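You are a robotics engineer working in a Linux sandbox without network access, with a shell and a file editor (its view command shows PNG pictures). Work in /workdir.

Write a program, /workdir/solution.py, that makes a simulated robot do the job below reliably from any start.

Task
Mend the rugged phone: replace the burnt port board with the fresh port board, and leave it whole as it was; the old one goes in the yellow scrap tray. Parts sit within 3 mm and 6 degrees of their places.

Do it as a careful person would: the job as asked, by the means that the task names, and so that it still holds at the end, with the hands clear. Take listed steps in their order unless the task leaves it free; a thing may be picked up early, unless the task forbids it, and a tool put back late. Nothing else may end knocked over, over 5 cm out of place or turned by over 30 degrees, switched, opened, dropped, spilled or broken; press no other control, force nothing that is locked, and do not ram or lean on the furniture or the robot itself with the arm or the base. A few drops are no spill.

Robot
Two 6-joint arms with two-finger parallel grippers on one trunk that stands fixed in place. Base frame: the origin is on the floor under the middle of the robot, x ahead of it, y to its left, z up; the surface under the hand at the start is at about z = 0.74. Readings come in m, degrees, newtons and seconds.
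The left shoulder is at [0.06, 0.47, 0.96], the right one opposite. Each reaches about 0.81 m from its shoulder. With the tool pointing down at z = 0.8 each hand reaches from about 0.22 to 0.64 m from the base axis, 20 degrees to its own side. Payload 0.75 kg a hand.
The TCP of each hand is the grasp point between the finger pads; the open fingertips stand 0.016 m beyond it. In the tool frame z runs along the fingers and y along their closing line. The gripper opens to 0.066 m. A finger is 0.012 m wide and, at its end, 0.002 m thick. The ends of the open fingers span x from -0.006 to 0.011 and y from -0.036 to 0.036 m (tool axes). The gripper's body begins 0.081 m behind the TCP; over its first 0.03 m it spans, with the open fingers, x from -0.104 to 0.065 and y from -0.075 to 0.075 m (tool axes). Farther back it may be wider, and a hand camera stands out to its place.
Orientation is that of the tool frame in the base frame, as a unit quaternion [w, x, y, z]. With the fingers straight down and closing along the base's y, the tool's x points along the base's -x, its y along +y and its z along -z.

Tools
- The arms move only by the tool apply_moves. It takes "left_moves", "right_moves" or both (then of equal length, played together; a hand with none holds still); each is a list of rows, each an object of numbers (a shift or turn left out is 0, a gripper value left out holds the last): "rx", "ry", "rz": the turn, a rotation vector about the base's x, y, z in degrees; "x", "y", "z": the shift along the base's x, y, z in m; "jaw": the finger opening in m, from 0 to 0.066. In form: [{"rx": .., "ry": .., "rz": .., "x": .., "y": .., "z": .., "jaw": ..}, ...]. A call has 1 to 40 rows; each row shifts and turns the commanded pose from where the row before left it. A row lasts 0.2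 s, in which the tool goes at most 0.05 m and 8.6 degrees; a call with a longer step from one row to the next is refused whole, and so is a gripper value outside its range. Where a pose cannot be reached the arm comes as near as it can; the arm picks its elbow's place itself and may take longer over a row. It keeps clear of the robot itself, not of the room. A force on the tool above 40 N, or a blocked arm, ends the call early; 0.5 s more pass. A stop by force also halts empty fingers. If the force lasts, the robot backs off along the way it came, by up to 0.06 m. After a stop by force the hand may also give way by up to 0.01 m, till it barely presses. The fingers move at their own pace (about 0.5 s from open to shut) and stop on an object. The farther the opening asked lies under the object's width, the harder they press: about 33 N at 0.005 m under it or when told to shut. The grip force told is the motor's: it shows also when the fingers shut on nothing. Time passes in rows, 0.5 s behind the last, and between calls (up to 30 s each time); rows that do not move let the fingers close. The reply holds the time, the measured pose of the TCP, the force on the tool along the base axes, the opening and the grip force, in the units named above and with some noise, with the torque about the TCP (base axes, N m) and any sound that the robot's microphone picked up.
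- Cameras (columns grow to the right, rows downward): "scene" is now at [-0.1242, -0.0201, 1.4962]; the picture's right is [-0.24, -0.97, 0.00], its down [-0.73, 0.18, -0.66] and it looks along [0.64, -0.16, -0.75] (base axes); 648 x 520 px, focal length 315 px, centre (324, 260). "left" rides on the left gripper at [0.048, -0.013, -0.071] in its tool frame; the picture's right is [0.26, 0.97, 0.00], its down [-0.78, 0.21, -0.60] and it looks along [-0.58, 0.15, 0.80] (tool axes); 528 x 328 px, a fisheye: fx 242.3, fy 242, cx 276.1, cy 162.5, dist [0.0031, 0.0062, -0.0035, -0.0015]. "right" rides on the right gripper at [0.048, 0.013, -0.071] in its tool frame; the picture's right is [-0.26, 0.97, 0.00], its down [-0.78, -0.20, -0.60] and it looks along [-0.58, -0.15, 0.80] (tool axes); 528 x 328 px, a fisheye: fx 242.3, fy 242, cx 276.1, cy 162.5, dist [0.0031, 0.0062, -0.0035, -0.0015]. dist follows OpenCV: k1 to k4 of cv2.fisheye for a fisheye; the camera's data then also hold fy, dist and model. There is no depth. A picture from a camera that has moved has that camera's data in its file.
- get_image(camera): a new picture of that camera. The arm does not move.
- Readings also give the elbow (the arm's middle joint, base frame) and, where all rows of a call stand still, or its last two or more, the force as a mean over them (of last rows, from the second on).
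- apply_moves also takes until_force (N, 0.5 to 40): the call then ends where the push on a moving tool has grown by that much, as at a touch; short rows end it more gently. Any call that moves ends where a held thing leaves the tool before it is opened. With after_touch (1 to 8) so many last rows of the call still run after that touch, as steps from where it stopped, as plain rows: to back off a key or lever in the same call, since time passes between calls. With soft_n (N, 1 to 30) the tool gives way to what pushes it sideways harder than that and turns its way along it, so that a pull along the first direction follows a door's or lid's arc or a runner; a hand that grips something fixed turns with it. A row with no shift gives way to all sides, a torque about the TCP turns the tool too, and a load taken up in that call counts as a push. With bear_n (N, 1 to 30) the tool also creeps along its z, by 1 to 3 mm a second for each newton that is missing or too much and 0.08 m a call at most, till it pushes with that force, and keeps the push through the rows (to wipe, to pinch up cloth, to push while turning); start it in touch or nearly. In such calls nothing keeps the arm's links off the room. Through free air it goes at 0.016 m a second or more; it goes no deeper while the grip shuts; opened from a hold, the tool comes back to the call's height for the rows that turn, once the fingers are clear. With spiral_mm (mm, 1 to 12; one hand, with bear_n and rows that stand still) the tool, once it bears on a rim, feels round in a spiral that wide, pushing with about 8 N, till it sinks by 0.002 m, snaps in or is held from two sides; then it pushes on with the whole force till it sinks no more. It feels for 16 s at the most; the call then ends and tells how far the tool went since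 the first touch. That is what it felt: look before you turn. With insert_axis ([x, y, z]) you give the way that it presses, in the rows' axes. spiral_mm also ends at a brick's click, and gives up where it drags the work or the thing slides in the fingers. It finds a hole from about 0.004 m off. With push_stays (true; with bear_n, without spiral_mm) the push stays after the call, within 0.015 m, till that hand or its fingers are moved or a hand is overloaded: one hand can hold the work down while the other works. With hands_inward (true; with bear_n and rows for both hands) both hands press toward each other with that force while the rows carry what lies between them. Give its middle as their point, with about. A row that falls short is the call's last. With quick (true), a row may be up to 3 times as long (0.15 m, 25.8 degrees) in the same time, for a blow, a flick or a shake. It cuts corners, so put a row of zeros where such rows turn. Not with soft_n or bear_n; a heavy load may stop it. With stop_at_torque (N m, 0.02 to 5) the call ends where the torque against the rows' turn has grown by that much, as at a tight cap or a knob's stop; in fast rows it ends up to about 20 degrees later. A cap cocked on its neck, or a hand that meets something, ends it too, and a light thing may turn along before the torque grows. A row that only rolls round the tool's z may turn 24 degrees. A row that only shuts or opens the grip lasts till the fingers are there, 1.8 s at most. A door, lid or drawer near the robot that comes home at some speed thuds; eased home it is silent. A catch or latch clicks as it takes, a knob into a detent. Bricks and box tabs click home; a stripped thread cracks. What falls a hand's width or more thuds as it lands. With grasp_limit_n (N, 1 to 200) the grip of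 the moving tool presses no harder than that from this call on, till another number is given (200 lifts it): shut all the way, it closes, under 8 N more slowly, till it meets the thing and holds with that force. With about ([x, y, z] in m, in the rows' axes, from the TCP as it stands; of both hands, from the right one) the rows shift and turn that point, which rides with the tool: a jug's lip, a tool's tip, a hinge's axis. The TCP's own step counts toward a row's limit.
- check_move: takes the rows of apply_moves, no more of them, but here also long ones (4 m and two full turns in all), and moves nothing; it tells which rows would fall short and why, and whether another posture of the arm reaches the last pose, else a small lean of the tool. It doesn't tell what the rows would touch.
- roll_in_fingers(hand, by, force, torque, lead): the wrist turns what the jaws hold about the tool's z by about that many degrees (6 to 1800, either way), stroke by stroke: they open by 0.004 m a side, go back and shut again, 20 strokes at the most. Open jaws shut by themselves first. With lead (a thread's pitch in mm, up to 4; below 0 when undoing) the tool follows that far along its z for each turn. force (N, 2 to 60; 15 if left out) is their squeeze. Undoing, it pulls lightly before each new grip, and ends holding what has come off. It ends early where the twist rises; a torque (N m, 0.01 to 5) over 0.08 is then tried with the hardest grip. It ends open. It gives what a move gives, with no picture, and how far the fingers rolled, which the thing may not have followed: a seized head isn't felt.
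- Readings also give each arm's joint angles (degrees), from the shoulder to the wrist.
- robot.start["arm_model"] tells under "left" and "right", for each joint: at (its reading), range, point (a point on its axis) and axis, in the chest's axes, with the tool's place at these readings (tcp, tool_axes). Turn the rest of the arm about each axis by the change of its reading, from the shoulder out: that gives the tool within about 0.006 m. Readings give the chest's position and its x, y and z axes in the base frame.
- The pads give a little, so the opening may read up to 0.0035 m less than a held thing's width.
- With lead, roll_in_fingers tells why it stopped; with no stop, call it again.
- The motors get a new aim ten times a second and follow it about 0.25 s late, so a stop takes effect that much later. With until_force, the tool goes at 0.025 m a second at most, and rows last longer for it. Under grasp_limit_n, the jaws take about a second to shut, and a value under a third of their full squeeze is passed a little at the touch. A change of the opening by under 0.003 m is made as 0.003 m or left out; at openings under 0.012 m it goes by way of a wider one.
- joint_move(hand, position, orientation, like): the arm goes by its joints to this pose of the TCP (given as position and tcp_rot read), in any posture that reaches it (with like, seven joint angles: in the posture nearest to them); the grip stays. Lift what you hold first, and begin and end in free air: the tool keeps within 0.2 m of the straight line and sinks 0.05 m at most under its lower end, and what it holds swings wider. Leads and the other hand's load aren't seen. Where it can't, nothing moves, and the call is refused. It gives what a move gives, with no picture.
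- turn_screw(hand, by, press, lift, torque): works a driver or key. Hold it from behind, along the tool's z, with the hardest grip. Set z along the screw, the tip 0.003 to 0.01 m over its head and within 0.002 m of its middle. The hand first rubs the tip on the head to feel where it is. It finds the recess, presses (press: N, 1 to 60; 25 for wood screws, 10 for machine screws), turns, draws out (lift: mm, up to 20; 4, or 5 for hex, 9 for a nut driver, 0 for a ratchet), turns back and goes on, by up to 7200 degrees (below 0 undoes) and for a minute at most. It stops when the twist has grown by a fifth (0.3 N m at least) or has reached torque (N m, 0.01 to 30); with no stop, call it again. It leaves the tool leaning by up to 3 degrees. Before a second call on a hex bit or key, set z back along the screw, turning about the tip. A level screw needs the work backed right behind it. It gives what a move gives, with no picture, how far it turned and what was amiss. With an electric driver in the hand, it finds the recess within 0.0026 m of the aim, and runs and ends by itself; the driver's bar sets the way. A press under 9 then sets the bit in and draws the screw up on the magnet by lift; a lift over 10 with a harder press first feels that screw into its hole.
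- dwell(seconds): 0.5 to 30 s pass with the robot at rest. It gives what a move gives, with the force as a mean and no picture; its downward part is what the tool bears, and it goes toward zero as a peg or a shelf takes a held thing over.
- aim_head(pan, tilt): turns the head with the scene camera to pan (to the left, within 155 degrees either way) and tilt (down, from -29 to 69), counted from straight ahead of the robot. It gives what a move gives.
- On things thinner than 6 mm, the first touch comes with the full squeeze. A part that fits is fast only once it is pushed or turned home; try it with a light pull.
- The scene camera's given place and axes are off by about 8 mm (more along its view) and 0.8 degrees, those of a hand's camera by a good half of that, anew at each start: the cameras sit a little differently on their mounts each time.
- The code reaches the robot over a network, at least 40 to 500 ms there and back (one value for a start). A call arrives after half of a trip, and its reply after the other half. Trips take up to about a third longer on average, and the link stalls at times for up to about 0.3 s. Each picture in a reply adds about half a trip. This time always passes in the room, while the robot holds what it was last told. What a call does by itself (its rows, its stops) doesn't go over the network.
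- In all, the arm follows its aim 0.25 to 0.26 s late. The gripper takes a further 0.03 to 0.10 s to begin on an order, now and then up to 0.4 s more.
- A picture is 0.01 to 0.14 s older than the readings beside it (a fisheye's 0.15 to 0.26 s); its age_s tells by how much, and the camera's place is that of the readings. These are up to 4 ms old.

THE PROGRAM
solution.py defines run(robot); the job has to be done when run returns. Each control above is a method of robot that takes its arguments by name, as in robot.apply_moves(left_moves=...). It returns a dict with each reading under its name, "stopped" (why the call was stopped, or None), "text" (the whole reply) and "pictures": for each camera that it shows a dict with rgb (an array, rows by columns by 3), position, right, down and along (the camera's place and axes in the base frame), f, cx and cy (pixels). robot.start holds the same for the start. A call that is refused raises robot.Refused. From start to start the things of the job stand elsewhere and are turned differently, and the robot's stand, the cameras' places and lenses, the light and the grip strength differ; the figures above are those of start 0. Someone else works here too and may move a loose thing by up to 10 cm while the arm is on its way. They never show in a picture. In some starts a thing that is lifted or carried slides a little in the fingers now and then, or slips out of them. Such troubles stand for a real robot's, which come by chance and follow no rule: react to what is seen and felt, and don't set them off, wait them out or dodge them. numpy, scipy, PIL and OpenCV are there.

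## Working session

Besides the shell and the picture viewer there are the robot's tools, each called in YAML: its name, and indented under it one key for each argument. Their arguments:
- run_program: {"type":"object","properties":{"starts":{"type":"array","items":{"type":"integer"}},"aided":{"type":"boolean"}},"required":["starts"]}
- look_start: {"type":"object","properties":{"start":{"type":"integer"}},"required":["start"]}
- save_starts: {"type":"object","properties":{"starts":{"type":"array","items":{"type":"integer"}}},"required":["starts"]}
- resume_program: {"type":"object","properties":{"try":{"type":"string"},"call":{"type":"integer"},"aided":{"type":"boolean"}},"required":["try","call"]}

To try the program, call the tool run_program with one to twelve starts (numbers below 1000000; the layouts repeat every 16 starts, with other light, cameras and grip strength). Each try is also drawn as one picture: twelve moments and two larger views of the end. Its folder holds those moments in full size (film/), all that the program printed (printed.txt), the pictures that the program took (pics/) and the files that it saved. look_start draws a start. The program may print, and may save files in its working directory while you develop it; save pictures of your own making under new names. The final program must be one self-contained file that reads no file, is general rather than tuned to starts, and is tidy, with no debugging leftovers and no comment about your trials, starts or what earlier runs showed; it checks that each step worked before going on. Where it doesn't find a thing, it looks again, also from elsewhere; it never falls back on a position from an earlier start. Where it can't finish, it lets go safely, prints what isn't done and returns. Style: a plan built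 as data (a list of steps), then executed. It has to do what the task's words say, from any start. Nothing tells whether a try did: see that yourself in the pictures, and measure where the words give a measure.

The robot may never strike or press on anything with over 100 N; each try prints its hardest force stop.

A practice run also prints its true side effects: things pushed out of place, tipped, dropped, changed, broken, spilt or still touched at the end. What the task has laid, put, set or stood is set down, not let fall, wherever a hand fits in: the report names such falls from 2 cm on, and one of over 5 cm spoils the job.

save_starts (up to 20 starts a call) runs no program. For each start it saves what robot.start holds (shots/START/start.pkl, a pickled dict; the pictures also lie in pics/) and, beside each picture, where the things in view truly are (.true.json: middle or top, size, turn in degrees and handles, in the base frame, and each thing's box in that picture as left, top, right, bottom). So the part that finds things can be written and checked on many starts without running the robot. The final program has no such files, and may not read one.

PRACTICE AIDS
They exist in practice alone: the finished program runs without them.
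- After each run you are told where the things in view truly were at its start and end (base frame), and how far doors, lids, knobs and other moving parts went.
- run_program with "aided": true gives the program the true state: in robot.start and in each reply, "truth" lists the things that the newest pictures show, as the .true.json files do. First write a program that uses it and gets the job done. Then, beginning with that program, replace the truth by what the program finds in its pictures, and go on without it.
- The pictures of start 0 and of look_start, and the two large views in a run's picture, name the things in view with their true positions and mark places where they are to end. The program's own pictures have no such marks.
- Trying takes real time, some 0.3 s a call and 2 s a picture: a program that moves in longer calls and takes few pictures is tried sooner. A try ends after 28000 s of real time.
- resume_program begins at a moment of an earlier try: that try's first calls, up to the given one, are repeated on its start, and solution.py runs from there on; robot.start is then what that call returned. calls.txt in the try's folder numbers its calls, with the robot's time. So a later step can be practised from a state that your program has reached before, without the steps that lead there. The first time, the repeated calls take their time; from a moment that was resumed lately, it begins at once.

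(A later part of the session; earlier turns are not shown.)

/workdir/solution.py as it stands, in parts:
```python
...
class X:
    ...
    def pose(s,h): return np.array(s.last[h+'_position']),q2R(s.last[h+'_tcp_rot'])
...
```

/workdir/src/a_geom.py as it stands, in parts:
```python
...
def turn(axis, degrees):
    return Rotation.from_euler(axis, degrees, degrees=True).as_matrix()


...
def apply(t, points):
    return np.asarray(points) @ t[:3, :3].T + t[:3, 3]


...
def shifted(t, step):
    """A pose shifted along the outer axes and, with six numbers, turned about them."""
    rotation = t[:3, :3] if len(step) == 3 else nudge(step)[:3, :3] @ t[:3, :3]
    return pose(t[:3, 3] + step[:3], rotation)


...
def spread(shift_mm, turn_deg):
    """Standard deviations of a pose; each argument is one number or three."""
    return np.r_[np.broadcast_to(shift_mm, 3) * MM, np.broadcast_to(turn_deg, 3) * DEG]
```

run_program:
  starts: [0]
  aided: true

```text
start 0: the program ran to its end; ended at 39 s after 32 calls; force stops 0; side effects: none; picture: runs/014_start0/film.png
truly, at the start (base frame, m): fresh port board middle [0.36, -0.071, 0.756], turned -150.0 degrees; orange back cover middle [0.5, -0.116, 0.768], turned 180.0 degrees; yellow scrap tray top [0.35, -0.205, 0.744], turned -180.0 degrees; leaflet middle [0.529, -0.468, 0.873], turned 174.0 degrees; yellow scrap tray middle [0.35, -0.205, 0.752], turned -180.0 degrees; rugged phone middle [0.5, -0.135, 0.759], turned 180.0 degrees; board rest middle [0.36, -0.071, 0.746], turned -150.0 degrees
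truly, at the end (base frame, m): fresh port board middle [0.36, -0.071, 0.756], turned -150.0 degrees; orange back cover middle [0.5, -0.116, 0.768], turned 180.0 degrees; yellow scrap tray top [0.35, -0.205, 0.744], turned -180.0 degrees; rugged phone middle [0.5, -0.135, 0.759], turned 180.0 degrees; board rest middle [0.36, -0.071, 0.746], turned -150.0 degrees; yellow scrap tray middle [0.35, -0.205, 0.752], turned -180.0 degrees; yellow plug middle [0.822, -0.133, 0.745], turned -180.0 degrees; yellow lead middle [0.85, -0.042, 0.743]; leaflet middle [0.529, -0.468, 0.873], turned 174.0 degrees; yellow plug middle [0.878, -0.133, 0.745], turned 180.0 degrees; blue plug middle [0.922, -0.129, 0.744], turned -180.0 degrees
8.7862  47.1839]
same dt=0.9 aim [0. 0. 0. 0. 0. 0.] q [ 0.02  0.64  0.12 -0.1   0.13  0.1 ] later [-0.01  0.    0.08  0.07 -0.03 -0.01] tau [ 0.29 -1.22 -0.95 -0.01 -0.33 -0.02] []
same dt=0.8 aim [0. 0. 0. 0. 0. 0.] q [ 0.    0.67  0.21 -0.03  0.1   0.09] later [ 0.    0.05 -0.01  0.02  0.02 -0.  ] tau [ 0.03 -1.51 -0.9  -0.07 -0.13  0.02] []
same dt=0.7 aim [0. 0. 0. 0. 0. 0.] q [-0.    0.7   0.27 -0.01  0.09  0.09] later [-0.    0.01  0.03  0.    0.01  0.  ] tau [ 0.11 -0.62 -0.34 -0.06 -0.01 -0.04] []
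1 dt=0.8 aim [1.  1.5 1.  1.  1.  1. ] q [0.6  2.1  1.2  1.01 0.91 0.81] later [ 0.07  0.13  0.04 -0.01  0.23  0.02] tau [-0.45 -0.7   0.09 -0.25  0.41 -0.07] []
-1 dt=0.8 aim [-1.  -1.5 -1.  -1.  -1.  -1. ] q [-0.81  0.83 -0.27 -0.78 -0.66 -0.77] later [-0.04 -0.01 -0.22 -0.03  0.07 -0.01] tau [-0.37  1.53  0.82  0.12  0.06  0.1 ] []
1 dt=0.8 aim [1.  1.5 1.  1.  1.  1. ] q [0.85 2.14 1.01 0.91 1.11 0.61] later [ 0.04  0.01  0.33 -0.   -0.07  0.02] tau [ 0.04 -1.15 -0.83 -0.15 -0.21 -0.06] []
-1 dt=0.8 aim [-1.  -1.5 -1.  -1.  -1.  -1. ] q [-0.92  0.7   0.02 -0.59 -0.85 -0.88] later [-0.01 -0.08 -0.   -0.02 -0.01 -0.  ] tau [-0.43  1.55  0.75  0.06  0.03  0.09] []
0 dt=0.8 aim [0. 0. 0. 0. 0. 0.] q [-0.32  0.56  0.14 -0.01 -0.17 -0.39] later [0.01 0.03 0.16 0.09 0.09 0.1 ] tau [-0.1  -0.62 -0.44 -0.15 -0.16 -0.09] []
1 dt=0.8 aim [1.  1.5 1.  1.  1.  1. ] q [0.78 2.02 1.23 0.89 0.94 1.01] later [ 0.05  0.02  0.09 -0.01 -0.01  0.01] tau [-0.17 -1.59 -0.99 -0.24 -0.21 -0.06] []
1.1 dt=0.8 aim [1.1  1.65 1.1  1.1  1.1  1.1 ] q [0.83 2.24 1.32 1.09 1.12 1.04] later [ 0.01  0.09 -0.   -0.01  0.01 -0.03] tau [-0.36 -0.1   0.5  -0.17  0.52 -0.04] []
1.2 dt=0.7 aim [1.2 1.8 1.2 1.2 1.2 1.2] q [0.83 2.3  1.81 1.09 0.83 1.1 ] later [ 0.02  0.02  0.02  0.01 -0.    0.01] tau [-0.49 -0.83 -0.76 -0.31 -0.3  -0.06] []
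1.3 dt=0.7 aim [1.3  1.95 1.3  1.3  1.3  1.3 ] q [0.94 2.65 1.85 1.3  1.44 1.21] later [ 0.02  0.03 -0.03  0.    0.    0.  ] tau [-0.19  0.58  1.52 -0.04  1.17 -0.08] []
1.4 dt=0.8 aim [1.4 2.1 1.4 1.4 1.4 1.4] q [1.05 2.67 2.03 1.3  1.01 1.33] later [ 0.02 -0.02  0.1   0.03 -0.08  0.  ] tau [-0.62 -1.26 -1.08 -0.34 -0.4  -0.08] []
1.4 dt=0.8 aim [1.4 2.1 1.4 1.4 1.4 1.4] q [1.07 2.66 2.14 1.33 0.93 1.34] later [ 0.01  0.04 -0.03  0.06 -0.01 -0.04] tau [ 0.29 -0.97 -0.78 -0.01 -0.26 -0.06] []
1.4 dt=0.8 aim [1.4 2.1 1.4 1.4 1.4 1.4] q [1.09 2.68 2.17 1.37 0.91 1.31] later [ 0.01  0.02  0.01  0.02  0.01 -0.  ] tau [ 0.04 -0.79 -0.64 -0.1  -0.23 -0.06] []
```

```bash
cd /workdir && head -6 runs/014_start0/printed.txt
```

```text
move t=2.4 d=207.6 err [-1.7 -2.1 -5.3] [-0.7   0.64  0.2 ] dq [ 0.02  0.4   0.27 -0.24  0.22 -0.05] F [-6.9, -5.6, -0.4] w 0.066
move t=3.9 d=82.7 err [-4.  -1.2 -9.5] [-0.72  0.33  0.26] dq [ 0.28  0.25  1.32 -0.37 -0.72  0.29] F [-7.4, -6.8, 0.5] w 0.066
[ 44.4347  51.876   50.3906 -10.6977  68.7862  47.1839]
same dt=0.9 aim [0. 0. 0. 0. 0. 0.] q [ 0.02  0.64  0.12 -0.1   0.13  0.1 ] later [-0.01  0.    0.08  0.07 -0.03 -0.01] tau [ 0.29 -1.22 -0.95 -0.01 -0.33 -0.02] []
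same dt=0.8 aim [0. 0. 0. 0. 0. 0.] q [ 0.    0.67  0.21 -0.03  0.1   0.09] later [ 0.    0.05 -0.01  0.02  0.02 -0.  ] tau [ 0.03 -1.51 -0.9  -0.07 -0.13  0.02] []
same dt=0.7 aim [0. 0. 0. 0. 0. 0.] q [-0.    0.7   0.27 -0.01  0.09  0.09] later [-0.    0.01  0.03  0.    0.01  0.  ] tau [ 0.11 -0.62 -0.34 -0.06 -0.01 -0.04] []
```

```bash
cd /workdir && cat > src/d_arm.py <<'E'


# ---------------------------------------------------------------- the arm

JOINTS = [0, 1, 3, 4, 5, 6]
PLAY = np.array([0.3, 0.8, 0.3, 0.18, 0.1, 0.25]) * DEG
SAG = np.array([0.0, 2.3, 1.3, 0.0, 0.0, 0.0]) * DEG
SHOULDER_MOST = 66.0 * DEG
ELBOW_LEAST = 28.0 * DEG
STILL = {"x": 0.0}


class Trouble(Exception):
    """Something that keeps a step from being done."""


class Chain:
    """The arm's kinematics."""

    def __init__(self, start):
        model, chest = start["arm_model"]["right"], np.array(start["chest position"])
        self.zero = np.radians(model["at"])[JOINTS]
        self.range = np.radians(model["range"])[JOINTS]
        self.range[1, 1], self.range[2, 0] = SHOULDER_MOST, ELBOW_LEAST
        self.points = np.array(model["point"])[JOINTS] + chest
        axes = np.array(model["axis"])[JOINTS]
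        self.axes = axes / np.linalg.norm(axes, axis=1, keepdims=True)
        self.tool = pose(model["tcp"] + chest, Rotation.from_matrix(np.transpose(model["tool_axes"])).as_matrix())

    def forward(self, joints):
        """The tool's pose and its Jacobian."""
        turns = Rotation.from_rotvec(self.axes * (joints - self.zero)[:, None]).as_matrix()
        link, axes, points = np.eye(4), [], []
        for axis, point, rotation in zip(self.axes, self.points, turns):
            axes.append(link[:3, :3] @ axis)
            points.append(apply(link, point))
            link = link @ pose(point - rotation @ point, rotation)
        tool = link @ self.tool
        return tool, np.vstack([np.cross(axes, tool[:3, 3] - np.array(points)).T, np.transpose(axes)])

    def solve(self, target, joints):
        """The joint angles next to the given ones that put the tool at the target; None if there are none."""
        for _ in range(40):
            tool, jacobian = self.forward(joints)
            step = np.linalg.solve(jacobian.T @ jacobian + 1e-7 * np.eye(6), jacobian.T @ gap(target, tool))
            joints = joints + step * min(1, 0.3 / (abs(step).max() + 1e-12))
            if abs(step).max() < 1e-6:
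                return joints
        return None

    def allows(self, joints):
        return joints is not None and (joints > self.range[:, 0]).all() and (joints < self.range[:, 1]).all()


class Arm:
    """The right arm. A joint moves only once its aim leads it by its play, and it sags under gravity;
    both are learnt on the way, so that the tool can be set to a fraction of a millimetre."""

    def __init__(self, robot):
        self.robot, self.chain, self.heard = robot, Chain(robot.start), []
        self.note(robot.start)
        self.aim = self.joints.copy()
        self.slack = np.c_[np.zeros(6), PLAY]
        self.doubt = np.array([np.diag([(0.4 * p) ** 2, (0.25 * p) ** 2]) for p in PLAY])

    def note(self, reply):
        w, *xyz = reply["right_tcp_rot"]
        read = pose(reply["right_position"], Rotation.from_quat([*xyz, w]).as_matrix())
        joints = np.radians(reply["right_joint angles"])[JOINTS]
        tool, jacobian = self.chain.forward(joints)
        weights = 1 / spread(0.1, 0.045)
        matrix = np.vstack([jacobian * weights[:, None], np.eye(6) / (0.03 * DEG)])
        self.joints = joints + np.linalg.lstsq(matrix, np.r_[gap(read, tool) * weights, np.zeros(6)], rcond=None)[0]
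        self.read, self.jacobian = self.chain.forward(self.joints)
        self.width, self.force = reply["right_grip_width"], np.array(reply["right_force"])
        self.heard += [line[6:].strip() for line in reply["text"].splitlines() if line.startswith("heard:")]

    def rest_aim(self, joints, sides=0):
        """The aim that leaves joints amid their play, or with sides at the point of moving either way."""
        levers = abs(self.chain.forward(joints)[1][2])
        return joints - SAG * levers + self.slack[:, 0] + sides * self.slack[:, 1]

    def anchor(self):
        """Set the aim outright, since rows only ever add to it."""
        self.aim = self.rest_aim(self.joints)
        target = self.chain.forward(self.aim)[0]
        orientation = np.roll(Rotation.from_matrix(target[:3, :3]).as_quat(), 1)
        like = np.insert(np.degrees(self.aim), 2, 0.0)
        self.note(self.robot.joint_move(hand="right", position=target[:3, 3].tolist(),
                                        orientation=orientation.tolist(), like=like.tolist()))

    def send(self, aims, rows_each=1, learn=True, **options):
        """Lead the aim through some joint angles."""
        before, last, rows = self.joints, self.chain.forward(self.aim)[0], []
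        for aim in aims:
            target = self.chain.forward(aim)[0]
            step, last = gap(target, last), target
            sizes = np.linalg.norm(step.reshape(2, 3), axis=1)
            count = max(rows_each, int(max(sizes / (0.049, 8.5 * DEG))) + 1)
            rows += [step / count] * count
        sizes = np.minimum(np.linalg.norm(np.reshape(rows, (-1, 2, 3)), axis=2), (0.5 * MM, 0.2 * DEG))
        jitter = np.sqrt(np.linalg.inv(self.jacobian) ** 2 @ np.repeat((sizes ** 2).sum(0), 3))
        rows = [dict(zip(("x", "y", "z", "rx", "ry", "rz"), (row / np.repeat((1, DEG), 3)).tolist())) for row in rows]
        reply = self.robot.apply_moves(right_moves=rows + [STILL], **options)
        self.note(reply)
        self.aim = self.joints.copy() if reply["stopped"] else aims[-1]
        if learn and not reply["stopped"]:
            self.learn(self.joints - before, jitter)
        return reply["stopped"]

    def learn(self, moved, jitter):
        """Update each joint's offset and play from where it has come to rest."""
        lead = self.aim - self.rest_aim(self.joints)
        for j, side in enumerate(np.sign(lead)):
            self.doubt[j, 0, 0] += (0.03 * PLAY[j]) ** 2 + (0.5 * PLAY[j]) ** 2 * min(np.linalg.norm(moved), 1) ** 2
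            self.doubt[j, 1, 1] += (0.02 * PLAY[j]) ** 2
            miss = lead[j] - side * self.slack[j, 1]
            if side * miss > 0 or side * moved[j] > 0.04 * DEG + 0.1 * PLAY[j]:
                row = np.array([1, side])
                gain = self.doubt[j] @ row / (row @ self.doubt[j] @ row + jitter[j] ** 2 + (0.02 * DEG) ** 2)
                self.slack[j] += gain * miss
                self.doubt[j] -= np.outer(gain, row @ self.doubt[j])
        self.slack[:, 1] = np.clip(self.slack[:, 1], 0.3 * PLAY, 2.5 * PLAY)

    def path(self, target, stride):
        """Joint angles along the straight way to a target."""
        step = gap(target, self.read)
        count = int(max(np.linalg.norm(step[:3]) / stride, np.linalg.norm(step[3:]) / (7.5 * DEG))) + 1
        path = [self.joints]
        for k in range(1, count + 1):
            path.append(self.chain.solve(shifted(self.read, step * k / count), path[-1]))
            if path[-1] is None:
                break
        if not self.chain.allows(path[-1]):
            raise Trouble("a pose is out of reach")
        return np.array(path)

    def glide(self, target, stride=0.04):
        """Go straight to a pose, to within a few millimetres."""
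        path = self.path(target, stride)
        sides = np.clip(np.diff(path, axis=0) / (0.3 * PLAY), -1, 1)
        aims = [self.rest_aim(joints, side) for joints, side in zip(path[1:], sides)]
        if self.send([self.rest_aim(path[0], 0.7 * sides[0])] + aims):
            raise Trouble("the arm met something")

    def creep(self, target, within, tries=25, stride=2 * MM):
        """Set the tool on a pose in small steps. The wrist, which has the least play, does what it can."""
        for _ in range(tries):
            error = gap(target, self.read)
            if (abs(error) < within).all():
                return True
            error[2] = np.clip(error[2], -stride, stride)
            for used in ([3, 4], [3, 4, 5], [1, 3, 4], [1, 3, 4, 5], [0, 1, 3, 4, 5], [1, 2, 3, 4, 5], range(6)):
                step = np.zeros(6)
                step[used] = np.linalg.lstsq(self.jacobian[:, used] / within[:, None], error / within, rcond=None)[0]
                if (abs(error - self.jacobian @ step) < 0.7 * within).all():
                    break
            effect = abs(self.jacobian * step / within[:, None]).max(0)
            sides = np.sign(step) * (effect > 0.3)
            middle = self.rest_aim(self.joints)
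            room = self.slack[:, 1] * (0.3, 0.9, 0.3, 0.7, 0.7, 0.7)
            aim = np.where(sides, self.rest_aim(self.joints + 0.85 * step, sides), np.clip(self.aim, middle - room, middle + room))
            far = np.linalg.norm(self.jacobian[:3] @ (aim - self.aim)) > 4 * MM
            if far:
                aim = np.where(sides, aim - sides * 0.15 * self.slack[:, 1], middle)
            if self.send([aim], 1 if far else 16):
                raise Trouble("the arm met something")
            TRACE(self, target, sides, far)
        return False

    def jaws(self, width, **options):
        self.note(self.robot.apply_moves(right_moves=[{"jaw": float(width)}, STILL], **options))
E
cat > dev/e11.py <<'E'
import time
np.set_printoptions(precision=2, suppress=True, linewidth=200)
def tool(yaw=0,pitch=0): return turn('z',yaw)@turn('y',-pitch)@np.diag([-1.,1,-1])
def TRACE(a,target,sides,far):
    print('   ',sides.astype(int),'F' if far else ' ',gap(target,a.read)/spread(1,1),'b',a.slack[:,0]/DEG,'d',a.slack[:,1]/DEG)
def run(robot):
    a=Arm(robot); a.anchor(); rng=np.random.default_rng(0); tol=spread((0.2,0.2,0.5),(0.8,0.8,0.25)); S=[]
    for p,R in (([0.515,-0.075,0.85],tool(0,14)),([0.5,-0.12,0.85],tool(90,0)),([0.36,-0.07,0.84],tool(25,14))):
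        T=pose(p,R); a.glide(shifted(T,[0,0,0.03])); print('glide',gap(shifted(T,[0,0,0.03]),a.read)/spread(1,1))
        a.glide(T); print('glide',gap(T,a.read)/spread(1,1))
        for k in range(4):
            n=len(a.heard); t=time.time(); ok=a.creep(T,tol); print('creep',ok,round(time.time()-t,1))
            T=shifted(T,rng.normal(size=6)*spread((1,1,0),(0,0,0.5))) if k<2 else shifted(T,[0,0,-0.008])
E
cat src/{a_geom,d_arm}.py dev/e11.py > solution.py
```

```text
(no output)
```

run_program:
  starts: [1]
  aided: true

```text
start 1: the program ran to its end; ended at 578 s after 219 calls; force stops 0; side effects: none; picture: runs/015_start1/film.png
truly, at the start (base frame, m): fresh port board middle [0.348, -0.057, 0.756], turned 169.0 degrees; orange back cover middle [0.5, -0.116, 0.768], turned 180.0 degrees; yellow scrap tray top [0.37, -0.181, 0.744], turned 174.0 degrees; board rest middle [0.348, -0.057, 0.746], turned 169.0 degrees; yellow scrap tray middle [0.37, -0.181, 0.752], turned 174.0 degrees; rugged phone middle [0.5, -0.135, 0.759], turned 180.0 degrees; leaflet middle [0.505, -0.464, 0.873], turned -175.0 degrees
truly, at the end (base frame, m): fresh port board middle [0.348, -0.057, 0.756], turned 169.0 degrees; orange back cover middle [0.5, -0.116, 0.768], turned 180.0 degrees; yellow scrap tray top [0.37, -0.181, 0.744], turned 174.0 degrees; board rest middle [0.348, -0.057, 0.746], turned 169.0 degrees; yellow scrap tray middle [0.37, -0.181, 0.752], turned 174.0 degrees; rugged phone middle [0.5, -0.135, 0.759], turned 180.0 degrees; leaflet middle [0.505, -0.464, 0.873], turned -175.0 degrees
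   [ 0 -1  0 -1  1  0]   [-1.28 -0.22 -1.72 -0.44  1.19 -0.4 ] b [-0.56  0.44 -1.04  0.37  0.24 -1.22] d [0.55 0.71 0.75 0.45 0.25 0.62]
    [ 0  1 -1  1  1 -1] F [ 0.73  0.45 -0.64 -0.09  0.82 -0.24] b [-0.56  0.47 -1.05  0.38  0.24 -1.22] d [0.55 0.73 0.75 0.45 0.25 0.62]
    [-1  1 -1  1  1 -1] F [ 0.89  0.37  0.55  0.29  0.44 -0.  ] b [-0.57  0.45 -1.05  0.38  0.24 -1.22] d [0.55 0.72 0.75 0.45 0.25 0.62]
    [-1 -1  0  1 -1 -1] F [-0.07 -1.02  0.9  -0.39  0.56 -0.11] b [-0.57  0.45 -1.05  0.38  0.24 -1.22] d [0.55 0.72 0.75 0.45 0.25 0.62]
    [ 0 -1  0 -1  1  0]   [-1.81  0.12 -1.25 -0.17  1.16 -0.32] b [-0.57  0.48 -1.05  0.38  0.24 -1.22] d [0.55 0.7  0.75 0.45 0.25 0.62]
    [-1  1  0  1  1 -1] F [-0.07  0.41  0.92 -0.57  0.67  0.04] b [-0.57  0.48 -1.05  0.38  0.25 -1.23] d [0.55 0.7  0.75 0.45 0.25 0.62]
    [ 0  1 -1  1  1 -1] F [ 0.16  0.38  0.55 -0.09  0.19  0.29] b [-0.57  0.46 -1.05  0.38  0.25 -1.23] d [0.55 0.69 0.75 0.45 0.25 0.62]
    [ 0 -1  0  0 -1 -1] F [-1.64 -1.    0.06 -0.31  0.87 -0.19] b [-0.57  0.46 -1.05  0.38  0.25 -1.23] d [0.55 0.69 0.75 0.45 0.25 0.62]
    [ 0 -1  0  1  1  0]   [ 0.75 -0.64  0.98 -0.44  0.58  0.06] b [-0.57  0.49 -1.05  0.39  0.25 -1.23] d [0.55 0.67 0.75 0.45 0.25 0.62]
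    [-1 -1  0  1  1 -1] F [ 0.76 -0.74  0.99 -0.55  0.61  0.2 ] b [-0.58  0.49 -1.05  0.39  0.25 -1.24] d [0.56 0.67 0.75 0.45 0.25 0.62]
    [ 0  1 -1 -1  1 -1] F [-0.45  1.04  0.65  0.12  1.05 -0.39] b [-0.58  0.51 -1.07  0.39  0.26 -1.24] d [0.56 0.69 0.75 0.45 0.25 0.62]
    [ 0  1 -1  1  1 -1]   [ 1.1   0.02  2.32  0.13  0.82 -0.27] b [-0.58  0.51 -1.1   0.39  0.26 -1.24] d [0.56 0.69 0.75 0.45 0.25 0.62]
    [-1 -1  0  1 -1 -1] F [ 0.42 -1.86  2.59 -0.82  0.81 -0.06] b [-0.59  0.49 -1.1   0.4   0.26 -1.25] d [0.56 0.7  0.75 0.45 0.25 0.62]
    [ 0  1 -1 -1  1 -1] F [-0.57  0.73  1.98  0.31  1.06 -0.32] b [-0.59  0.49 -1.11  0.4   0.27 -1.25] d [0.56 0.7  0.75 0.45 0.25 0.62]
    [-1 -1  0  1 -1 -1] F [ 0.24 -1.72  2.39 -0.68  0.94 -0.14] b [-0.61  0.48 -1.11  0.4   0.27 -1.25] d [0.57 0.71 0.75 0.45 0.25 0.62]
    [-1  1 -1  1  1 -1] F [ 1.42 -0.14  2.84 -0.32  0.51  0.13] b [-0.62  0.48 -1.13  0.4   0.27 -1.26] d [0.57 0.71 0.75 0.45 0.25 0.62]
    [ 0  1 -1 -1  1 -1]   [-2.36  0.4   1.31  0.31  1.4  -0.3 ] b [-0.62  0.48 -1.13  0.41  0.27 -1.27] d [0.57 0.71 0.75 0.45 0.25 0.62]
    [-1 -1  0  1  1 -1] F [-0.54 -0.17  1.83 -0.19  0.53  0.24] b [-0.62  0.46 -1.13  0.41  0.27 -1.27] d [0.57 0.72 0.75 0.45 0.25 0.62]
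creep False 29.5
```

```bash
cd /workdir; cat runs/015_start1/printed.txt | cut -c1-170 | head -100
```

```text
glide [ 2.97  0.81  2.21  0.4  -0.45  0.01]
glide [-0.18  0.67  0.29  0.07 -0.07 -0.04]
    [ 0  0  0  1 -1  0] F [ 0.05 -0.22  0.94 -0.19 -0.13 -0.04] b [ 0.01  0.06 -0.05 -0.02  0.    0.01] d [0.29 0.81 0.31 0.18 0.1  0.25]
    [ 0 -1  0 -1  1  0] F [ 0.75  0.67  0.85  0.08 -0.36  0.02] b [ 0.01  0.06 -0.05 -0.02 -0.    0.01] d [0.29 0.81 0.31 0.18 0.1  0.25]
    [ 0 -1  0 -1 -1  0]   [ 0.98  1.21  0.05  0.15 -0.44  0.09] b [ 0.01  0.06 -0.05 -0.04 -0.11  0.01] d [0.29 0.81 0.31 0.18 0.12 0.25]
    [ 0  0  0  1 -1  0]   [-0.41 -0.52 -2.12 -0.29 -0.01 -0.01] b [ 0.01  0.06 -0.05 -0.04 -0.11  0.01] d [0.29 0.81 0.31 0.18 0.12 0.25]
    [0 1 0 0 1 0] F [ 1.2   0.84  0.74  0.18 -0.59  0.12] b [ 0.01 -0.05 -0.05 -0.04 -0.11  0.01] d [0.29 0.79 0.31 0.18 0.12 0.25]
    [ 0 -1  0 -1 -1  0] F [-0.28  0.75 -2.19  0.28 -0.25  0.12] b [ 0.01 -0.05 -0.02 -0.04 -0.12  0.01] d [0.29 0.79 0.31 0.18 0.12 0.25]
    [ 0  1  0  1 -1  0] F [-0.52  0.13 -2.36  0.11 -0.16  0.1 ] b [ 0.01 -0.04 -0.02 -0.04 -0.12  0.01] d [0.29 0.79 0.31 0.19 0.12 0.25]
    [ 0  1  0  1 -1  0]   [ 0.92 -0.4   0.5   0.09 -0.67  0.19] b [ 0.01 -0.13 -0.02 -0.04 -0.15  0.01] d [0.29 0.78 0.31 0.19 0.12 0.25]
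    [ 0  0  0 -1 -1  0]   [-0.14  0.6   0.52  0.4  -0.36  0.07] b [ 0.01 -0.13 -0.02 -0.04 -0.15  0.01] d [0.29 0.78 0.31 0.19 0.12 0.25]
    [ 0 -1  0  1 -1  0] F [-0.13  0.31  0.64  0.26 -0.4   0.12] b [ 0.01 -0.13 -0.02 -0.04 -0.15  0.01] d [0.29 0.78 0.31 0.19 0.12 0.25]
    [ 0 -1  0  1  0  0]   [ 0.64  0.49 -0.46  0.3  -0.56  0.16] b [ 0.01 -0.13 -0.02 -0.04 -0.18  0.01] d [0.29 0.78 0.31 0.18 0.13 0.25]
    [ 0  1  0 -1 -1  0] F [-0.96  0.17 -0.77  0.23 -0.1   0.04] b [ 0.01 -0.13 -0.02 -0.04 -0.18  0.01] d [0.29 0.78 0.31 0.18 0.13 0.25]
    [0 1 0 1 1 0]   [ 1.98  1.16  0.64  0.48 -1.01  0.25] b [ 0.01 -0.13 -0.02 -0.04 -0.19  0.01] d [0.29 0.78 0.31 0.18 0.13 0.25]
    [ 0  0  0 -1 -1  0]   [ 0.5   1.02  0.35  0.49 -0.62  0.18] b [ 0.01 -0.13 -0.02 -0.03 -0.2   0.01] d [0.29 0.78 0.31 0.17 0.13 0.25]
    [ 0  0  0  1 -1  0]   [ 0.37  0.51  0.58  0.36 -0.58  0.16] b [ 0.01 -0.13 -0.02 -0.03 -0.21  0.01] d [0.29 0.78 0.31 0.17 0.13 0.25]
    [ 0 -1  0  0 -1  0] F [ 1.29  0.79  0.18  0.45 -0.86  0.23] b [ 0.01 -0.13 -0.02 -0.03 -0.21  0.01] d [0.29 0.78 0.31 0.17 0.13 0.25]
    [ 0  0  0 -1 -1  0]   [ 0.62  0.55 -1.26  0.35 -0.71  0.27] b [ 0.01 -0.13 -0.02 -0.04 -0.26  0.01] d [0.29 0.78 0.31 0.18 0.14 0.25]
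    [ 1  1  0 -1 -1 -1] F [-0.41  0.49 -1.04  0.37 -0.46  0.03] b [ 0.03 -0.13 -0.02 -0.04 -0.26  0.04] d [0.3  0.78 0.31 0.18 0.14 0.24]
    [ 1  1  0 -1 -1  1]   [-0.27  0.46 -0.1   0.49 -0.53 -0.07] b [ 0.05 -0.15 -0.02 -0.04 -0.26  0.12] d [0.31 0.77 0.31 0.18 0.14 0.26]
    [ 1  0  0  0 -1  1]   [-0.19  0.17  0.05  0.47 -0.52 -0.09] b [ 0.06 -0.15 -0.02 -0.04 -0.26  0.2 ] d [0.31 0.77 0.31 0.18 0.14 0.29]
creep True 47.1
creep True 0.0
    [ 0  0  0 -1 -1  0]   [-0.36  0.41  1.2   0.42 -0.11 -0.02] b [ 0.06 -0.18 -0.02 -0.04 -0.26  0.2 ] d [0.31 0.76 0.31 0.18 0.14 0.29]
    [ 0 -1  0  1  1  0] F [-0.28  0.4   1.21  0.42 -0.12 -0.02] b [ 0.06 -0.18 -0.02 -0.04 -0.26  0.2 ] d [0.31 0.76 0.31 0.19 0.14 0.29]
    [ 0 -1  0  1  1  0]   [-0.26  0.55 -0.28  0.38 -0.14  0.02] b [ 0.06 -0.17 -0.02 -0.02 -0.28  0.2 ] d [0.31 0.75 0.31 0.2  0.13 0.29]
    [ 0  0  0  1 -1  0]   [-0.91 -0.68 -1.41 -0.11  0.2  -0.07] b [ 0.06 -0.07 -0.02 -0.01 -0.25  0.2 ] d [0.31 0.67 0.31 0.21 0.15 0.29]
    [0 1 0 1 1 0] F [ 0.05 -0.05 -0.37  0.   -0.07 -0.03] b [ 0.06 -0.07 -0.02 -0.01 -0.25  0.2 ] d [0.31 0.67 0.31 0.21 0.15 0.29]
creep True 13.5
    [ 0  1  0 -1 -1  0]   [-1.85 -0.01 -8.2  -0.12  0.35 -0.18] b [ 0.06 -0.06 -0.02 -0.01 -0.25  0.2 ] d [0.31 0.68 0.31 0.2  0.15 0.29]
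    [0 1 0 1 1 0]   [ 0.15  0.27 -4.3  -0.2  -0.14 -0.16] b [ 0.06 -0.05 -0.07 -0.01 -0.24  0.2 ] d [0.31 0.69 0.32 0.2  0.15 0.29]
    [ 0  1  0  0 -1  1]   [-0.54 -0.51 -1.71 -0.66  0.1  -0.09] b [ 0.06 -0.04 -0.1  -0.01 -0.24  0.2 ] d [0.31 0.7  0.33 0.2  0.16 0.29]
    [0 1 0 0 1 0]   [-0.47 -0.5  -0.72 -0.66  0.1  -0.11] b [ 0.06 -0.03 -0.1  -0.01 -0.23  0.2 ] d [0.31 0.71 0.33 0.2  0.16 0.29]
    [0 1 0 0 1 0]   [-0.6  -0.25 -0.27 -0.65  0.07 -0.09] b [ 0.06 -0.02 -0.1  -0.01 -0.17  0.2 ] d [0.31 0.71 0.33 0.2  0.2  0.29]
    [ 1  1  0 -1  1  1]   [-1.25  0.93  0.16 -0.21  0.3  -0.09] b [ 0.08 -0.02 -0.1  -0.01 -0.16  0.21] d [0.32 0.71 0.33 0.2  0.2  0.29]
    [ 0 -1  0  1  1  0] F [-0.07 -0.16  0.81 -0.56 -0.03  0.06] b [ 0.08 -0.02 -0.1  -0.01 -0.16  0.21] d [0.32 0.71 0.33 0.2  0.2  0.29]
    [ 0 -1  0  0  1  0]   [ 0.28  0.48  0.03 -0.47 -0.16  0.09] b [ 0.08 -0.02 -0.1  -0.01 -0.17  0.21] d [0.32 0.71 0.33 0.2  0.19 0.29]
    [ 1  1  0 -1 -1  1] F [-0.14  0.57  3.24 -0.55  0.16 -0.14] b [ 0.09 -0.02 -0.13 -0.01 -0.17  0.21] d [0.33 0.71 0.34 0.2  0.19 0.29]
    [ 1 -1  0 -1  1  1] F [-1.29  0.72  2.1  -0.47  0.68 -0.08] b [ 0.1  -0.01 -0.13 -0.01 -0.17  0.21] d [0.33 0.7  0.34 0.2  0.19 0.29]
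    [ 0  1 -1  1  1 -1] F [ 1.12  0.42  0.3  -0.39 -0.18 -0.31] b [ 0.1   0.01 -0.2  -0.01 -0.17  0.21] d [0.33 0.71 0.35 0.2  0.2  0.29]
    [ 1  1  0 -1 -1  1]   [-1.84 -0.28  1.03 -0.47  0.73 -0.33] b [ 0.1   0.   -0.2  -0.01 -0.16  0.22] d [0.33 0.71 0.35 0.2  0.2  0.29]
    [ 0 -1  0  1  1  0] F [-0.29 -0.96  0.62 -0.78  0.39 -0.18] b [ 0.1   0.02 -0.2  -0.01 -0.16  0.22] d [0.33 0.7  0.35 0.19 0.2  0.29]
    [ 0 -1  0 -1  1  0]   [ 0.51  0.06 -0.   -0.56  0.12 -0.23] b [ 0.1   0.02 -0.2  -0.02 -0.16  0.22] d [0.33 0.7  0.35 0.2  0.2  0.29]
    [ 1  1  0 -1 -1  1] F [-1.56 -0.72  0.61 -0.84  0.78 -0.39] b [ 0.11  0.02 -0.2  -0.02 -0.16  0.23] d [0.33 0.7  0.35 0.2  0.2  0.29]
    [ 1 -1  0 -1  1  1] F [-1.83 -0.39  0.6  -0.73  0.88 -0.38] b [ 0.11  0.02 -0.2  -0.02 -0.16  0.23] d [0.34 0.7  0.35 0.2  0.2  0.3 ]
    [ 1 -1  0  0  1  1]   [-0.86  0.31  0.53 -0.55  0.7  -0.37] b [ 0.14  0.02 -0.2  -0.02 -0.15  0.35] d [0.35 0.7  0.35 0.2  0.2  0.34]
    [ 0  1 -1  1  1  0] F [ 0.22 -0.35 -1.3  -0.48  0.02 -0.22] b [ 0.14  0.04 -0.22 -0.02 -0.15  0.35] d [0.35 0.71 0.36 0.2  0.2  0.34]
    [ 0  1  0 -1 -1  1]   [-0.26 -0.64  0.21 -0.45 -0.01 -0.21] b [ 0.14  0.01 -0.22 -0.03 -0.15  0.36] d [0.35 0.69 0.36 0.21 0.2  0.34]
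    [ 0  0  0 -1  1  1]   [-0.55 -0.56  0.42 -0.48  0.03 -0.2 ] b [ 0.14  0.01 -0.22 -0.03 -0.15  0.37] d [0.35 0.69 0.36 0.21 0.21 0.34]
    [ 0 -1  0  0  1  0] F [ 0.23  0.28  0.49 -0.27 -0.25 -0.19] b [ 0.14  0.01 -0.22 -0.03 -0.15  0.37] d [0.35 0.69 0.36 0.21 0.2  0.34]
    [ 0 -1  0  0 -1  1]   [-1.41 -1.27 -4.4  -0.63 -0.02 -0.08] b [ 0.14  0.01 -0.14 -0.03 -0.15  0.37] d [0.35 0.7  0.38 0.21 0.21 0.35]
    [0 1 0 1 1 0] F [ 0.17 -1.44 -3.92 -0.71 -0.52 -0.05] b [ 0.14  0.01 -0.14 -0.03 -0.15  0.37] d [0.35 0.7  0.38 0.21 0.21 0.35]
    [ 0  1  0 -1  1  0]   [ 0.38 -0.37 -1.67 -0.47 -0.82  0.01] b [ 0.14 -0.01 -0.14 -0.06 -0.15  0.37] d [0.35 0.69 0.38 0.23 0.21 0.35]
    [ 1  1  0 -1 -1  1] F [-0.67  0.57  0.    0.07 -0.64 -0.13] b [ 0.15 -0.03 -0.14 -0.06 -0.16  0.38] d [0.35 0.68 0.38 0.23 0.21 0.35]
creep False 61.7
glide [-2.46  2.71  4.54  0.37 -0.31 -0.06]
glide [-2.11 -1.33 -0.84 -0.25  0.25 -0.14]
    [0 1 0 1 1 0]   [ 1.09  0.6   1.69  0.51 -0.86 -0.11] b [ 0.25 -0.31 -0.08 -0.08 -0.16  0.41] d [0.34 0.67 0.39 0.23 0.21 0.35]
    [ 0 -1  0 -1 -1  0] F [-1.05 -0.82 -2.97  0.28 -0.44 -0.44] b [ 0.25 -0.33 -0.02 -0.08 -0.18  0.41] d [0.34 0.67 0.41 0.23 0.21 0.35]
    [ 0 -1  1  0 -1  1]   [-1.22  0.01 -2.04 -0.08  0.22 -0.37] b [ 0.25 -0.28 -0.03 -0.04 -0.18  0.53] d [0.34 0.66 0.4  0.22 0.21 0.35]
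    [0 1 0 1 1 1] F [ 0.77  0.35 -2.34 -0.02 -0.4  -0.23] b [ 0.25 -0.27 -0.03 -0.05 -0.18  0.56] d [0.34 0.67 0.4  0.22 0.21 0.36]
    [ 0  1  0 -1 -1  1]   [-1.31 -0.68 -0.11 -0.17 -0.   -0.1 ] b [ 0.25 -0.33 -0.03 -0.03 -0.16  0.58] d [0.34 0.64 0.4  0.21 0.21 0.36]
    [0 0 0 1 1 0]   [-0.09  0.71 -0.05  0.24 -0.41 -0.06] b [ 0.25 -0.33 -0.03 -0.02 -0.16  0.58] d [0.34 0.64 0.4  0.21 0.21 0.36]
    [ 0  0  0  1 -1  0]   [-1.35 -0.35 -1.79  0.21 -0.38 -0.06] b [ 0.25 -0.47  0.14  0.01 -0.21  0.58] d [0.34 0.59 0.43 0.22 0.22 0.36]
    [ 0 -1  1  1 -1  0] F [-1.64 -1.1   0.13 -0.12 -0.24 -0.02] b [ 0.25 -0.53  0.2   0.01 -0.22  0.58] d [0.34 0.62 0.44 0.22 0.22 0.36]
    [ 1  0  0 -1  1  1]   [ 0.19  1.77 -0.02  0.84 -0.49 -0.05] b [ 0.24 -0.52  0.2   0.01 -0.22  0.58] d [0.34 0.61 0.44 0.22 0.22 0.36]
    [ 0  0  0  1 -1  0]   [-1.78 -2.01 -3.47 -0.12  0.03  0.01] b [ 0.24 -0.52  0.2   0.01 -0.22  0.58] d [0.34 0.61 0.44 0.22 0.22 0.36]
    [ 0  1  0 -1  1  0] F [ 0.16  0.35 -3.72  0.6  -0.55 -0.02] b [ 0.24 -0.51  0.2   0.01 -0.22  0.58] d [0.34 0.62 0.44 0.22 0.22 0.36]
    [ 0 -1  1  1 -1  0] F [-0.95 -0.67 -1.51  0.13 -0.2   0.02] b [ 0.24 -0.56  0.25  0.01 -0.23  0.58] d [0.34 0.64 0.45 0.22 0.22 0.36]
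    [0 1 0 0 1 0] F [ 0.35 -0.28 -1.33  0.3  -0.46  0.  ] b [ 0.24 -0.55  0.25  0.01 -0.23  0.58] d [0.34 0.65 0.45 0.22 0.22 0.36]
    [ 0  1  0 -1 -1  0]   [-0.62  0.48 -1.52  0.47 -0.32  0.01] b [ 0.24 -0.54  0.25  0.01 -0.23  0.58] d [0.34 0.65 0.45 0.21 0.22 0.36]
    [ 0  1  0  1 -1  0]   [-1.46 -0.67 -1.52  0.13 -0.08  0.02] b [ 0.24 -0.53  0.25  0.02 -0.23  0.58] d [0.34 0.66 0.45 0.21 0.22 0.36]
    [0 1 0 1 1 0]   [ 0.68 -0.36 -0.73  0.18 -0.73  0.1 ] b [ 0.24 -0.51  0.25  0.02 -0.24  0.58] d [0.34 0.67 0.45 0.21 0.22 0.36]
    [ 0  1  0 -1 -1  0]   [-0.48 -0.58 -0.52  0.15 -0.44  0.11] b [ 0.24 -0.51  0.25  0.02 -0.23  0.58] d [0.34 0.67 0.45 0.22 0.22 0.36]
    [ 1  1  0 -1  1  0]   [-0.07  0.7  -0.16  0.61 -0.51  0.12] b [ 0.24 -0.51  0.25  0.03 -0.24  0.58] d [0.34 0.67 0.45 0.21 0.22 0.36]
    [ 0  0  0  1 -1  0]   [-0.35 -1.87 -0.4   0.01 -0.37  0.13] b [ 0.24 -0.51  0.25  0.03 -0.24  0.58] d [0.34 0.67 0.45 0.21 0.22 0.36]
    [ 0  1  0 -1  1  0]   [-0.16 -0.04 -0.01  0.54 -0.42  0.08] b [ 0.24 -0.51  0.25  0.03 -0.24  0.58] d [0.34 0.67 0.45 0.21 0.22 0.36]
creep True 43.3
    [ 0 -1  1  1 -1  0] F [-0.81 -0.54  1.43 -0.16 -0.11  0.15] b [ 0.24 -0.52  0.25  0.03 -0.24  0.58] d [0.34 0.67 0.45 0.21 0.22 0.36]
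    [ 0 -1  0  0  1  0]   [-0.01 -0.02  0.71 -0.04 -0.31  0.28] b [ 0.24 -0.53  0.25  0.03 -0.24  0.58] d [0.34 0.68 0.45 0.21 0.22 0.36]
    [ 0 -1  0  0  1 -1]   [ 0.03 -0.68  0.04 -0.18 -0.3   0.25] b [ 0.24 -0.55  0.25 -0.   -0.23  0.49] d [0.34 0.69 0.45 0.2  0.22 0.42]
    [ 0  0  0 -1  1 -1]   [ 0.28 -0.52 -0.85 -0.18 -0.32 -0.03] b [ 0.24 -0.53  0.25 -0.02 -0.23  0.5 ] d [0.34 0.68 0.45 0.2  0.22 0.41]
    [ 0  1  0 -1  0  0] F [-0.99 -0.89  0.07 -0.34  0.08 -0.04] b [ 0.24 -0.53  0.25 -0.02 -0.23  0.5 ] d [0.34 0.68 0.45 0.2  0.22 0.41]
    [ 0  0  0 -1  1  0]   [-0.62 -0.72  0.55 -0.31 -0.   -0.03] b [ 0.24 -0.53  0.25 -0.04 -0.06  0.5 ] d [0.34 0.68 0.45 0.22 0.25 0.41]
    [ 0 -1  0 -1  1  0] F [-0.02 -0.08  0.48 -0.08 -0.12 -0.09] b [ 0.24 -0.53  0.25 -0.04 -0.06  0.5 ] d [0.34 0.68 0.45 0.22 0.25 0.41]
creep True 17.3
    [ 0 -1  0  1 -1  0]   [ 0.4  -0.42 -1.82 -0.42 -0.2   0.15] b [ 0.24 -0.53  0.25 -0.04 -0.06  0.5 ] d [0.34 0.68 0.45 0.21 0.25 0.41]
    [ 0  1  0 -1 -1  0] F [-1.08 -0.74 -1.84 -0.6   0.18  0.16] b [ 0.24 -0.52  0.25 -0.05 -0.06  0.5 ] d [0.34 0.68 0.45 0.21 0.25 0.41]
    [0 1 0 1 1 0]   [ 0.47 -0.01  0.52 -0.21 -0.44  0.17] b [ 0.24 -0.54  0.25 -0.05 -0.06  0.5 ] d [0.34 0.67 0.45 0.21 0.25 0.41]
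    [ 0 -1  0 -1 -1  0] F [-0.55 -0.35  0.54 -0.24 -0.1   0.12] b [ 0.24 -0.54  0.25 -0.05 -0.06  0.5 ] d [0.34 0.67 0.45 0.21 0.25 0.41]
    [ 0 -1  0  0  1  0]   [ 0.23  0.5  -0.57 -0.06 -0.31  0.13] b [ 0.24 -0.54  0.25 -0.05 -0.07  0.5 ] d [0.34 0.67 0.45 0.21 0.25 0.41]
    [ 0  1  0  1 -1  0] F [ 0.47 -0.1  -0.35 -0.25 -0.39  0.16] b [ 0.24 -0.54  0.25 -0.05 -0.07  0.5 ] d [0.34 0.67 0.45 0.21 0.25 0.41]
    [ 0  1  0 -1 -1  0]   [-0.62 -0.73 -0.07 -0.47 -0.12  0.18] b [ 0.24 -0.54  0.25 -0.05 -0.07  0.5 ] d [0.34 0.67 0.45 0.21 0.25 0.41]
    [ 0  0  0 -1  1  0]   [ 1.22  0.94  2.02 -0.1  -0.58  0.19] b [ 0.24 -0.54  0.25 -0.06 -0.07  0.5 ] d [0.34 0.67 0.45 0.21 0.25 0.41]
    [ 0 -1  0  0 -1 -1] F [-0.21 -0.19  1.21 -0.61  0.01  0.01] b [ 0.24 -0.51  0.25 -0.06 -0.07  0.51] d [0.34 0.65 0.45 0.21 0.25 0.4 ]
    [ 1 -1  0 -1  1  1]   [ 0.19 -0.02  0.37 -0.29  0.15  0.01] b [ 0.25 -0.52  0.25 -0.06 -0.07  0.51] d [0.34 0.65 0.45 0.21 0.25 0.4 ]
creep True 18.8
    [ 0  1  0 -1 -1  0] F [-0.85 -1.34 -7.69 -0.66  0.47  0.02] b [ 0.25 -0.51  0.25 -0.06 -0.07  0.51] d [0.34 0.66 0.45 0.21 0.25 0.4 ]
    [ 0  1  0 -1  1  0]   [ 0.65 -0.06 -3.81 -0.45  0.22  0.02] b [ 0.25 -0.48  0.2  -0.06 -0.06  0.51] d [0.34 0.67 0.48 0.21 0.25 0.4 ]
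```

```bash
cd /workdir && ls runs/015_start1; cat > dev/e12.py <<'E'
import pickle
np.set_printoptions(precision=2, suppress=True, linewidth=200)
def tool(yaw=0,pitch=0): return turn('z',yaw)@turn('y',-pitch)@np.diag([-1.,1,-1])
def run(robot):
    a=Arm(robot); a.anchor(); a.glide(pose([0.5,-0.12,0.87],tool(0,10))); L=[]
    def go(tag,row,n,rep):
        for k in range(rep):
            q=a.joints; T=a.read
            r=robot.apply_moves(right_moves=[row]*n+[STILL]*4); a.note(r)
            tau=a.jacobian.T@np.r_[r['right_force'],r['right_ft_torque']]
            print(tag,row,n,'dT',gap(a.read,T)/spread(1,1),'dq',(a.joints-q)/DEG,'tau',tau)
            L.append((row,n,a.joints,tau))
    go('',{'rz':0.5},4,1)
    for s in (0.004,0.014,0.04,0.14): go('',{'rz':s},20,4)
    go('',{'rz':0.3},1,6)
    go('',{'z':-0.003},4,1)
    for s in (0.00002,0.00004,0.00014,0.0004): go('',{'z':-s},20,4)
    go('',{'z':-0.001},1,8)
    go('',{'z':-0.0003},1,8)
    go('',{'z':-0.0},1,4)
    pickle.dump(L,open('log.pkl','wb'))
E
cat src/{a_geom,d_arm}.py dev/e12.py > solution.py
```

```text
calls.txt
film
film.png
pics
printed.txt
solution.py
```

run_program:
  starts: [1]
  aided: true

```text
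start 1: the program ran to its end; ended at 221 s after 62 calls; force stops 0; side effects: none; picture: runs/016_start1/film.png
truly, at the start (base frame, m): fresh port board middle [0.348, -0.057, 0.756], turned 169.0 degrees; orange back cover middle [0.5, -0.116, 0.768], turned 180.0 degrees; yellow scrap tray top [0.37, -0.181, 0.744], turned 174.0 degrees; board rest middle [0.348, -0.057, 0.746], turned 169.0 degrees; yellow scrap tray middle [0.37, -0.181, 0.752], turned 174.0 degrees; rugged phone middle [0.5, -0.135, 0.759], turned 180.0 degrees; leaflet middle [0.505, -0.464, 0.873], turned -175.0 degrees
truly, at the end (base frame, m): fresh port board middle [0.348, -0.057, 0.756], turned 169.0 degrees; orange back cover middle [0.5, -0.116, 0.768], turned 180.0 degrees; yellow scrap tray top [0.37, -0.181, 0.744], turned 174.0 degrees; rugged phone middle [0.5, -0.135, 0.759], turned 180.0 degrees; yellow scrap tray middle [0.37, -0.181, 0.752], turned 174.0 degrees; board rest middle [0.348, -0.057, 0.746], turned 169.0 degrees; yellow plug middle [0.822, -0.133, 0.745], turned -180.0 degrees; leaflet middle [0.505, -0.464, 0.873], turned -175.0 degrees; yellow lead middle [0.85, -0.042, 0.743]; yellow plug middle [0.878, -0.133, 0.745], turned 180.0 degrees; blue plug middle [0.922, -0.129, 0.744], turned -180.0 degrees
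  0.    0.02  0.02] dq [ 0.02  0.14  0.18  0.01 -0.3   0.01] tau [-0.65 -1.1  -0.94 -0.21 -0.28 -0.01]
 {'z': -0.001} 1 dT [-0.24 -0.29 -1.34 -0.06  0.09 -0.01] dq [-0.01  0.11  0.05  0.01 -0.05 -0.  ] tau [-0.38 -0.37 -0.04 -0.13  0.14 -0.02]
 {'z': -0.001} 1 dT [ 0.06  0.57 -0.29  0.08 -0.09  0.04] dq [ 0.04  0.02  0.03 -0.   -0.18  0.01] tau [ 0.33 -0.71 -0.42  0.09 -0.04 -0.  ]
 {'z': -0.001} 1 dT [-0.01 -0.44 -1.53 -0.09  0.11 -0.03] dq [-0.03  0.17 -0.02  0.   -0.01 -0.01] tau [-0.18 -0.79 -0.16 -0.02  0.21  0.  ]
 {'z': -0.001} 1 dT [ 0.03  0.   -0.29 -0.01 -0.07  0.03] dq [ 0.02  0.    0.07 -0.06 -0.11  0.02] tau [ 0.   -0.94 -0.76 -0.05 -0.21 -0.05]
 {'z': -0.001} 1 dT [ 0.2  -0.01 -0.58  0.04 -0.06  0.01] dq [-0.01  0.04  0.06 -0.02 -0.17  0.  ] tau [ 0.63 -1.03 -0.6   0.18 -0.05 -0.05]
 {'z': -0.0003} 1 dT [-0.2   0.11 -1.03 -0.01  0.04 -0.05] dq [ 0.02  0.1   0.01  0.   -0.07  0.08] tau [-0.21 -0.97 -0.44 -0.11  0.05 -0.04]
 {'z': -0.0003} 1 dT [-0.06 -0.09 -0.46 -0.05  0.03  0.01] dq [ 0.    0.05 -0.01 -0.02  0.01  0.  ] tau [ 0.28 -0.96 -0.53  0.1  -0.02  0.01]
 {'z': -0.0003} 1 dT [-0.11 -0.08 -0.48  0.03  0.   -0.01] dq [-0.01  0.    0.1   0.02 -0.12 -0.  ] tau [-0.04 -1.21 -0.84 -0.09 -0.14 -0.07]
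 {'z': -0.0003} 1 dT [-0.1  -0.12 -0.37 -0.05  0.02  0.01] dq [ 0.    0.03  0.01 -0.02  0.    0.  ] tau [-0.13 -1.05 -0.68 -0.06 -0.12 -0.04]
 {'z': -0.0003} 1 dT [-0.04 -0.22 -0.19  0.01  0.03 -0.06] dq [-0.02 -0.    0.05  0.02 -0.02  0.03] tau [-0.05 -0.85 -0.5  -0.05 -0.07 -0.06]
 {'z': -0.0003} 1 dT [-0.26 -0.08 -1.15 -0.06  0.08  0.  ] dq [ 0.01  0.11  0.01  0.   -0.03  0.  ] tau [-0.03 -0.41 -0.03 -0.05  0.15 -0.06]
 {'z': -0.0003} 1 dT [-0.04  0.04 -0.31  0.01 -0.01  0.01] dq [ 0.    0.02  0.04  0.   -0.07  0.  ] tau [-0.68 -0.83 -0.26 -0.2   0.16 -0.04]
 {'z': -0.0003} 1 dT [ 0.02  0.01 -0.35 -0.01  0.02  0.  ] dq [ 0.    0.05 -0.02 -0.   -0.01  0.  ] tau [ 0.14 -1.11 -0.41 -0.02  0.13 -0.06]
 {'z': -0.0} 1 dT [-0.07 -0.08 -0.18 -0.02  0.02 -0.  ] dq [-0.    0.01  0.01 -0.    0.    0.  ] tau [ 0.01 -0.56 -0.02 -0.02  0.23 -0.07]
 {'z': -0.0} 1 dT [-0.1  -0.12 -0.28 -0.04  0.02  0.01] dq [ 0.    0.02  0.01 -0.02  0.01  0.  ] tau [-0.01 -0.93 -0.38  0.02  0.09 -0.01]
 {'z': -0.0} 1 dT [-0.06 -0.23 -0.1  -0.01  0.01 -0.01] dq [-0.01 -0.02  0.06 -0.   -0.03 -0.  ] tau [-0.12 -0.18  0.42 -0.05  0.44 -0.04]
 {'z': -0.0} 1 dT [-0.07 -0.08 -0.18 -0.02  0.02 -0.  ] dq [-0.    0.01  0.01 -0.    0.    0.  ] tau [-0.44 -0.7  -0.09 -0.19  0.2  -0.03]
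```

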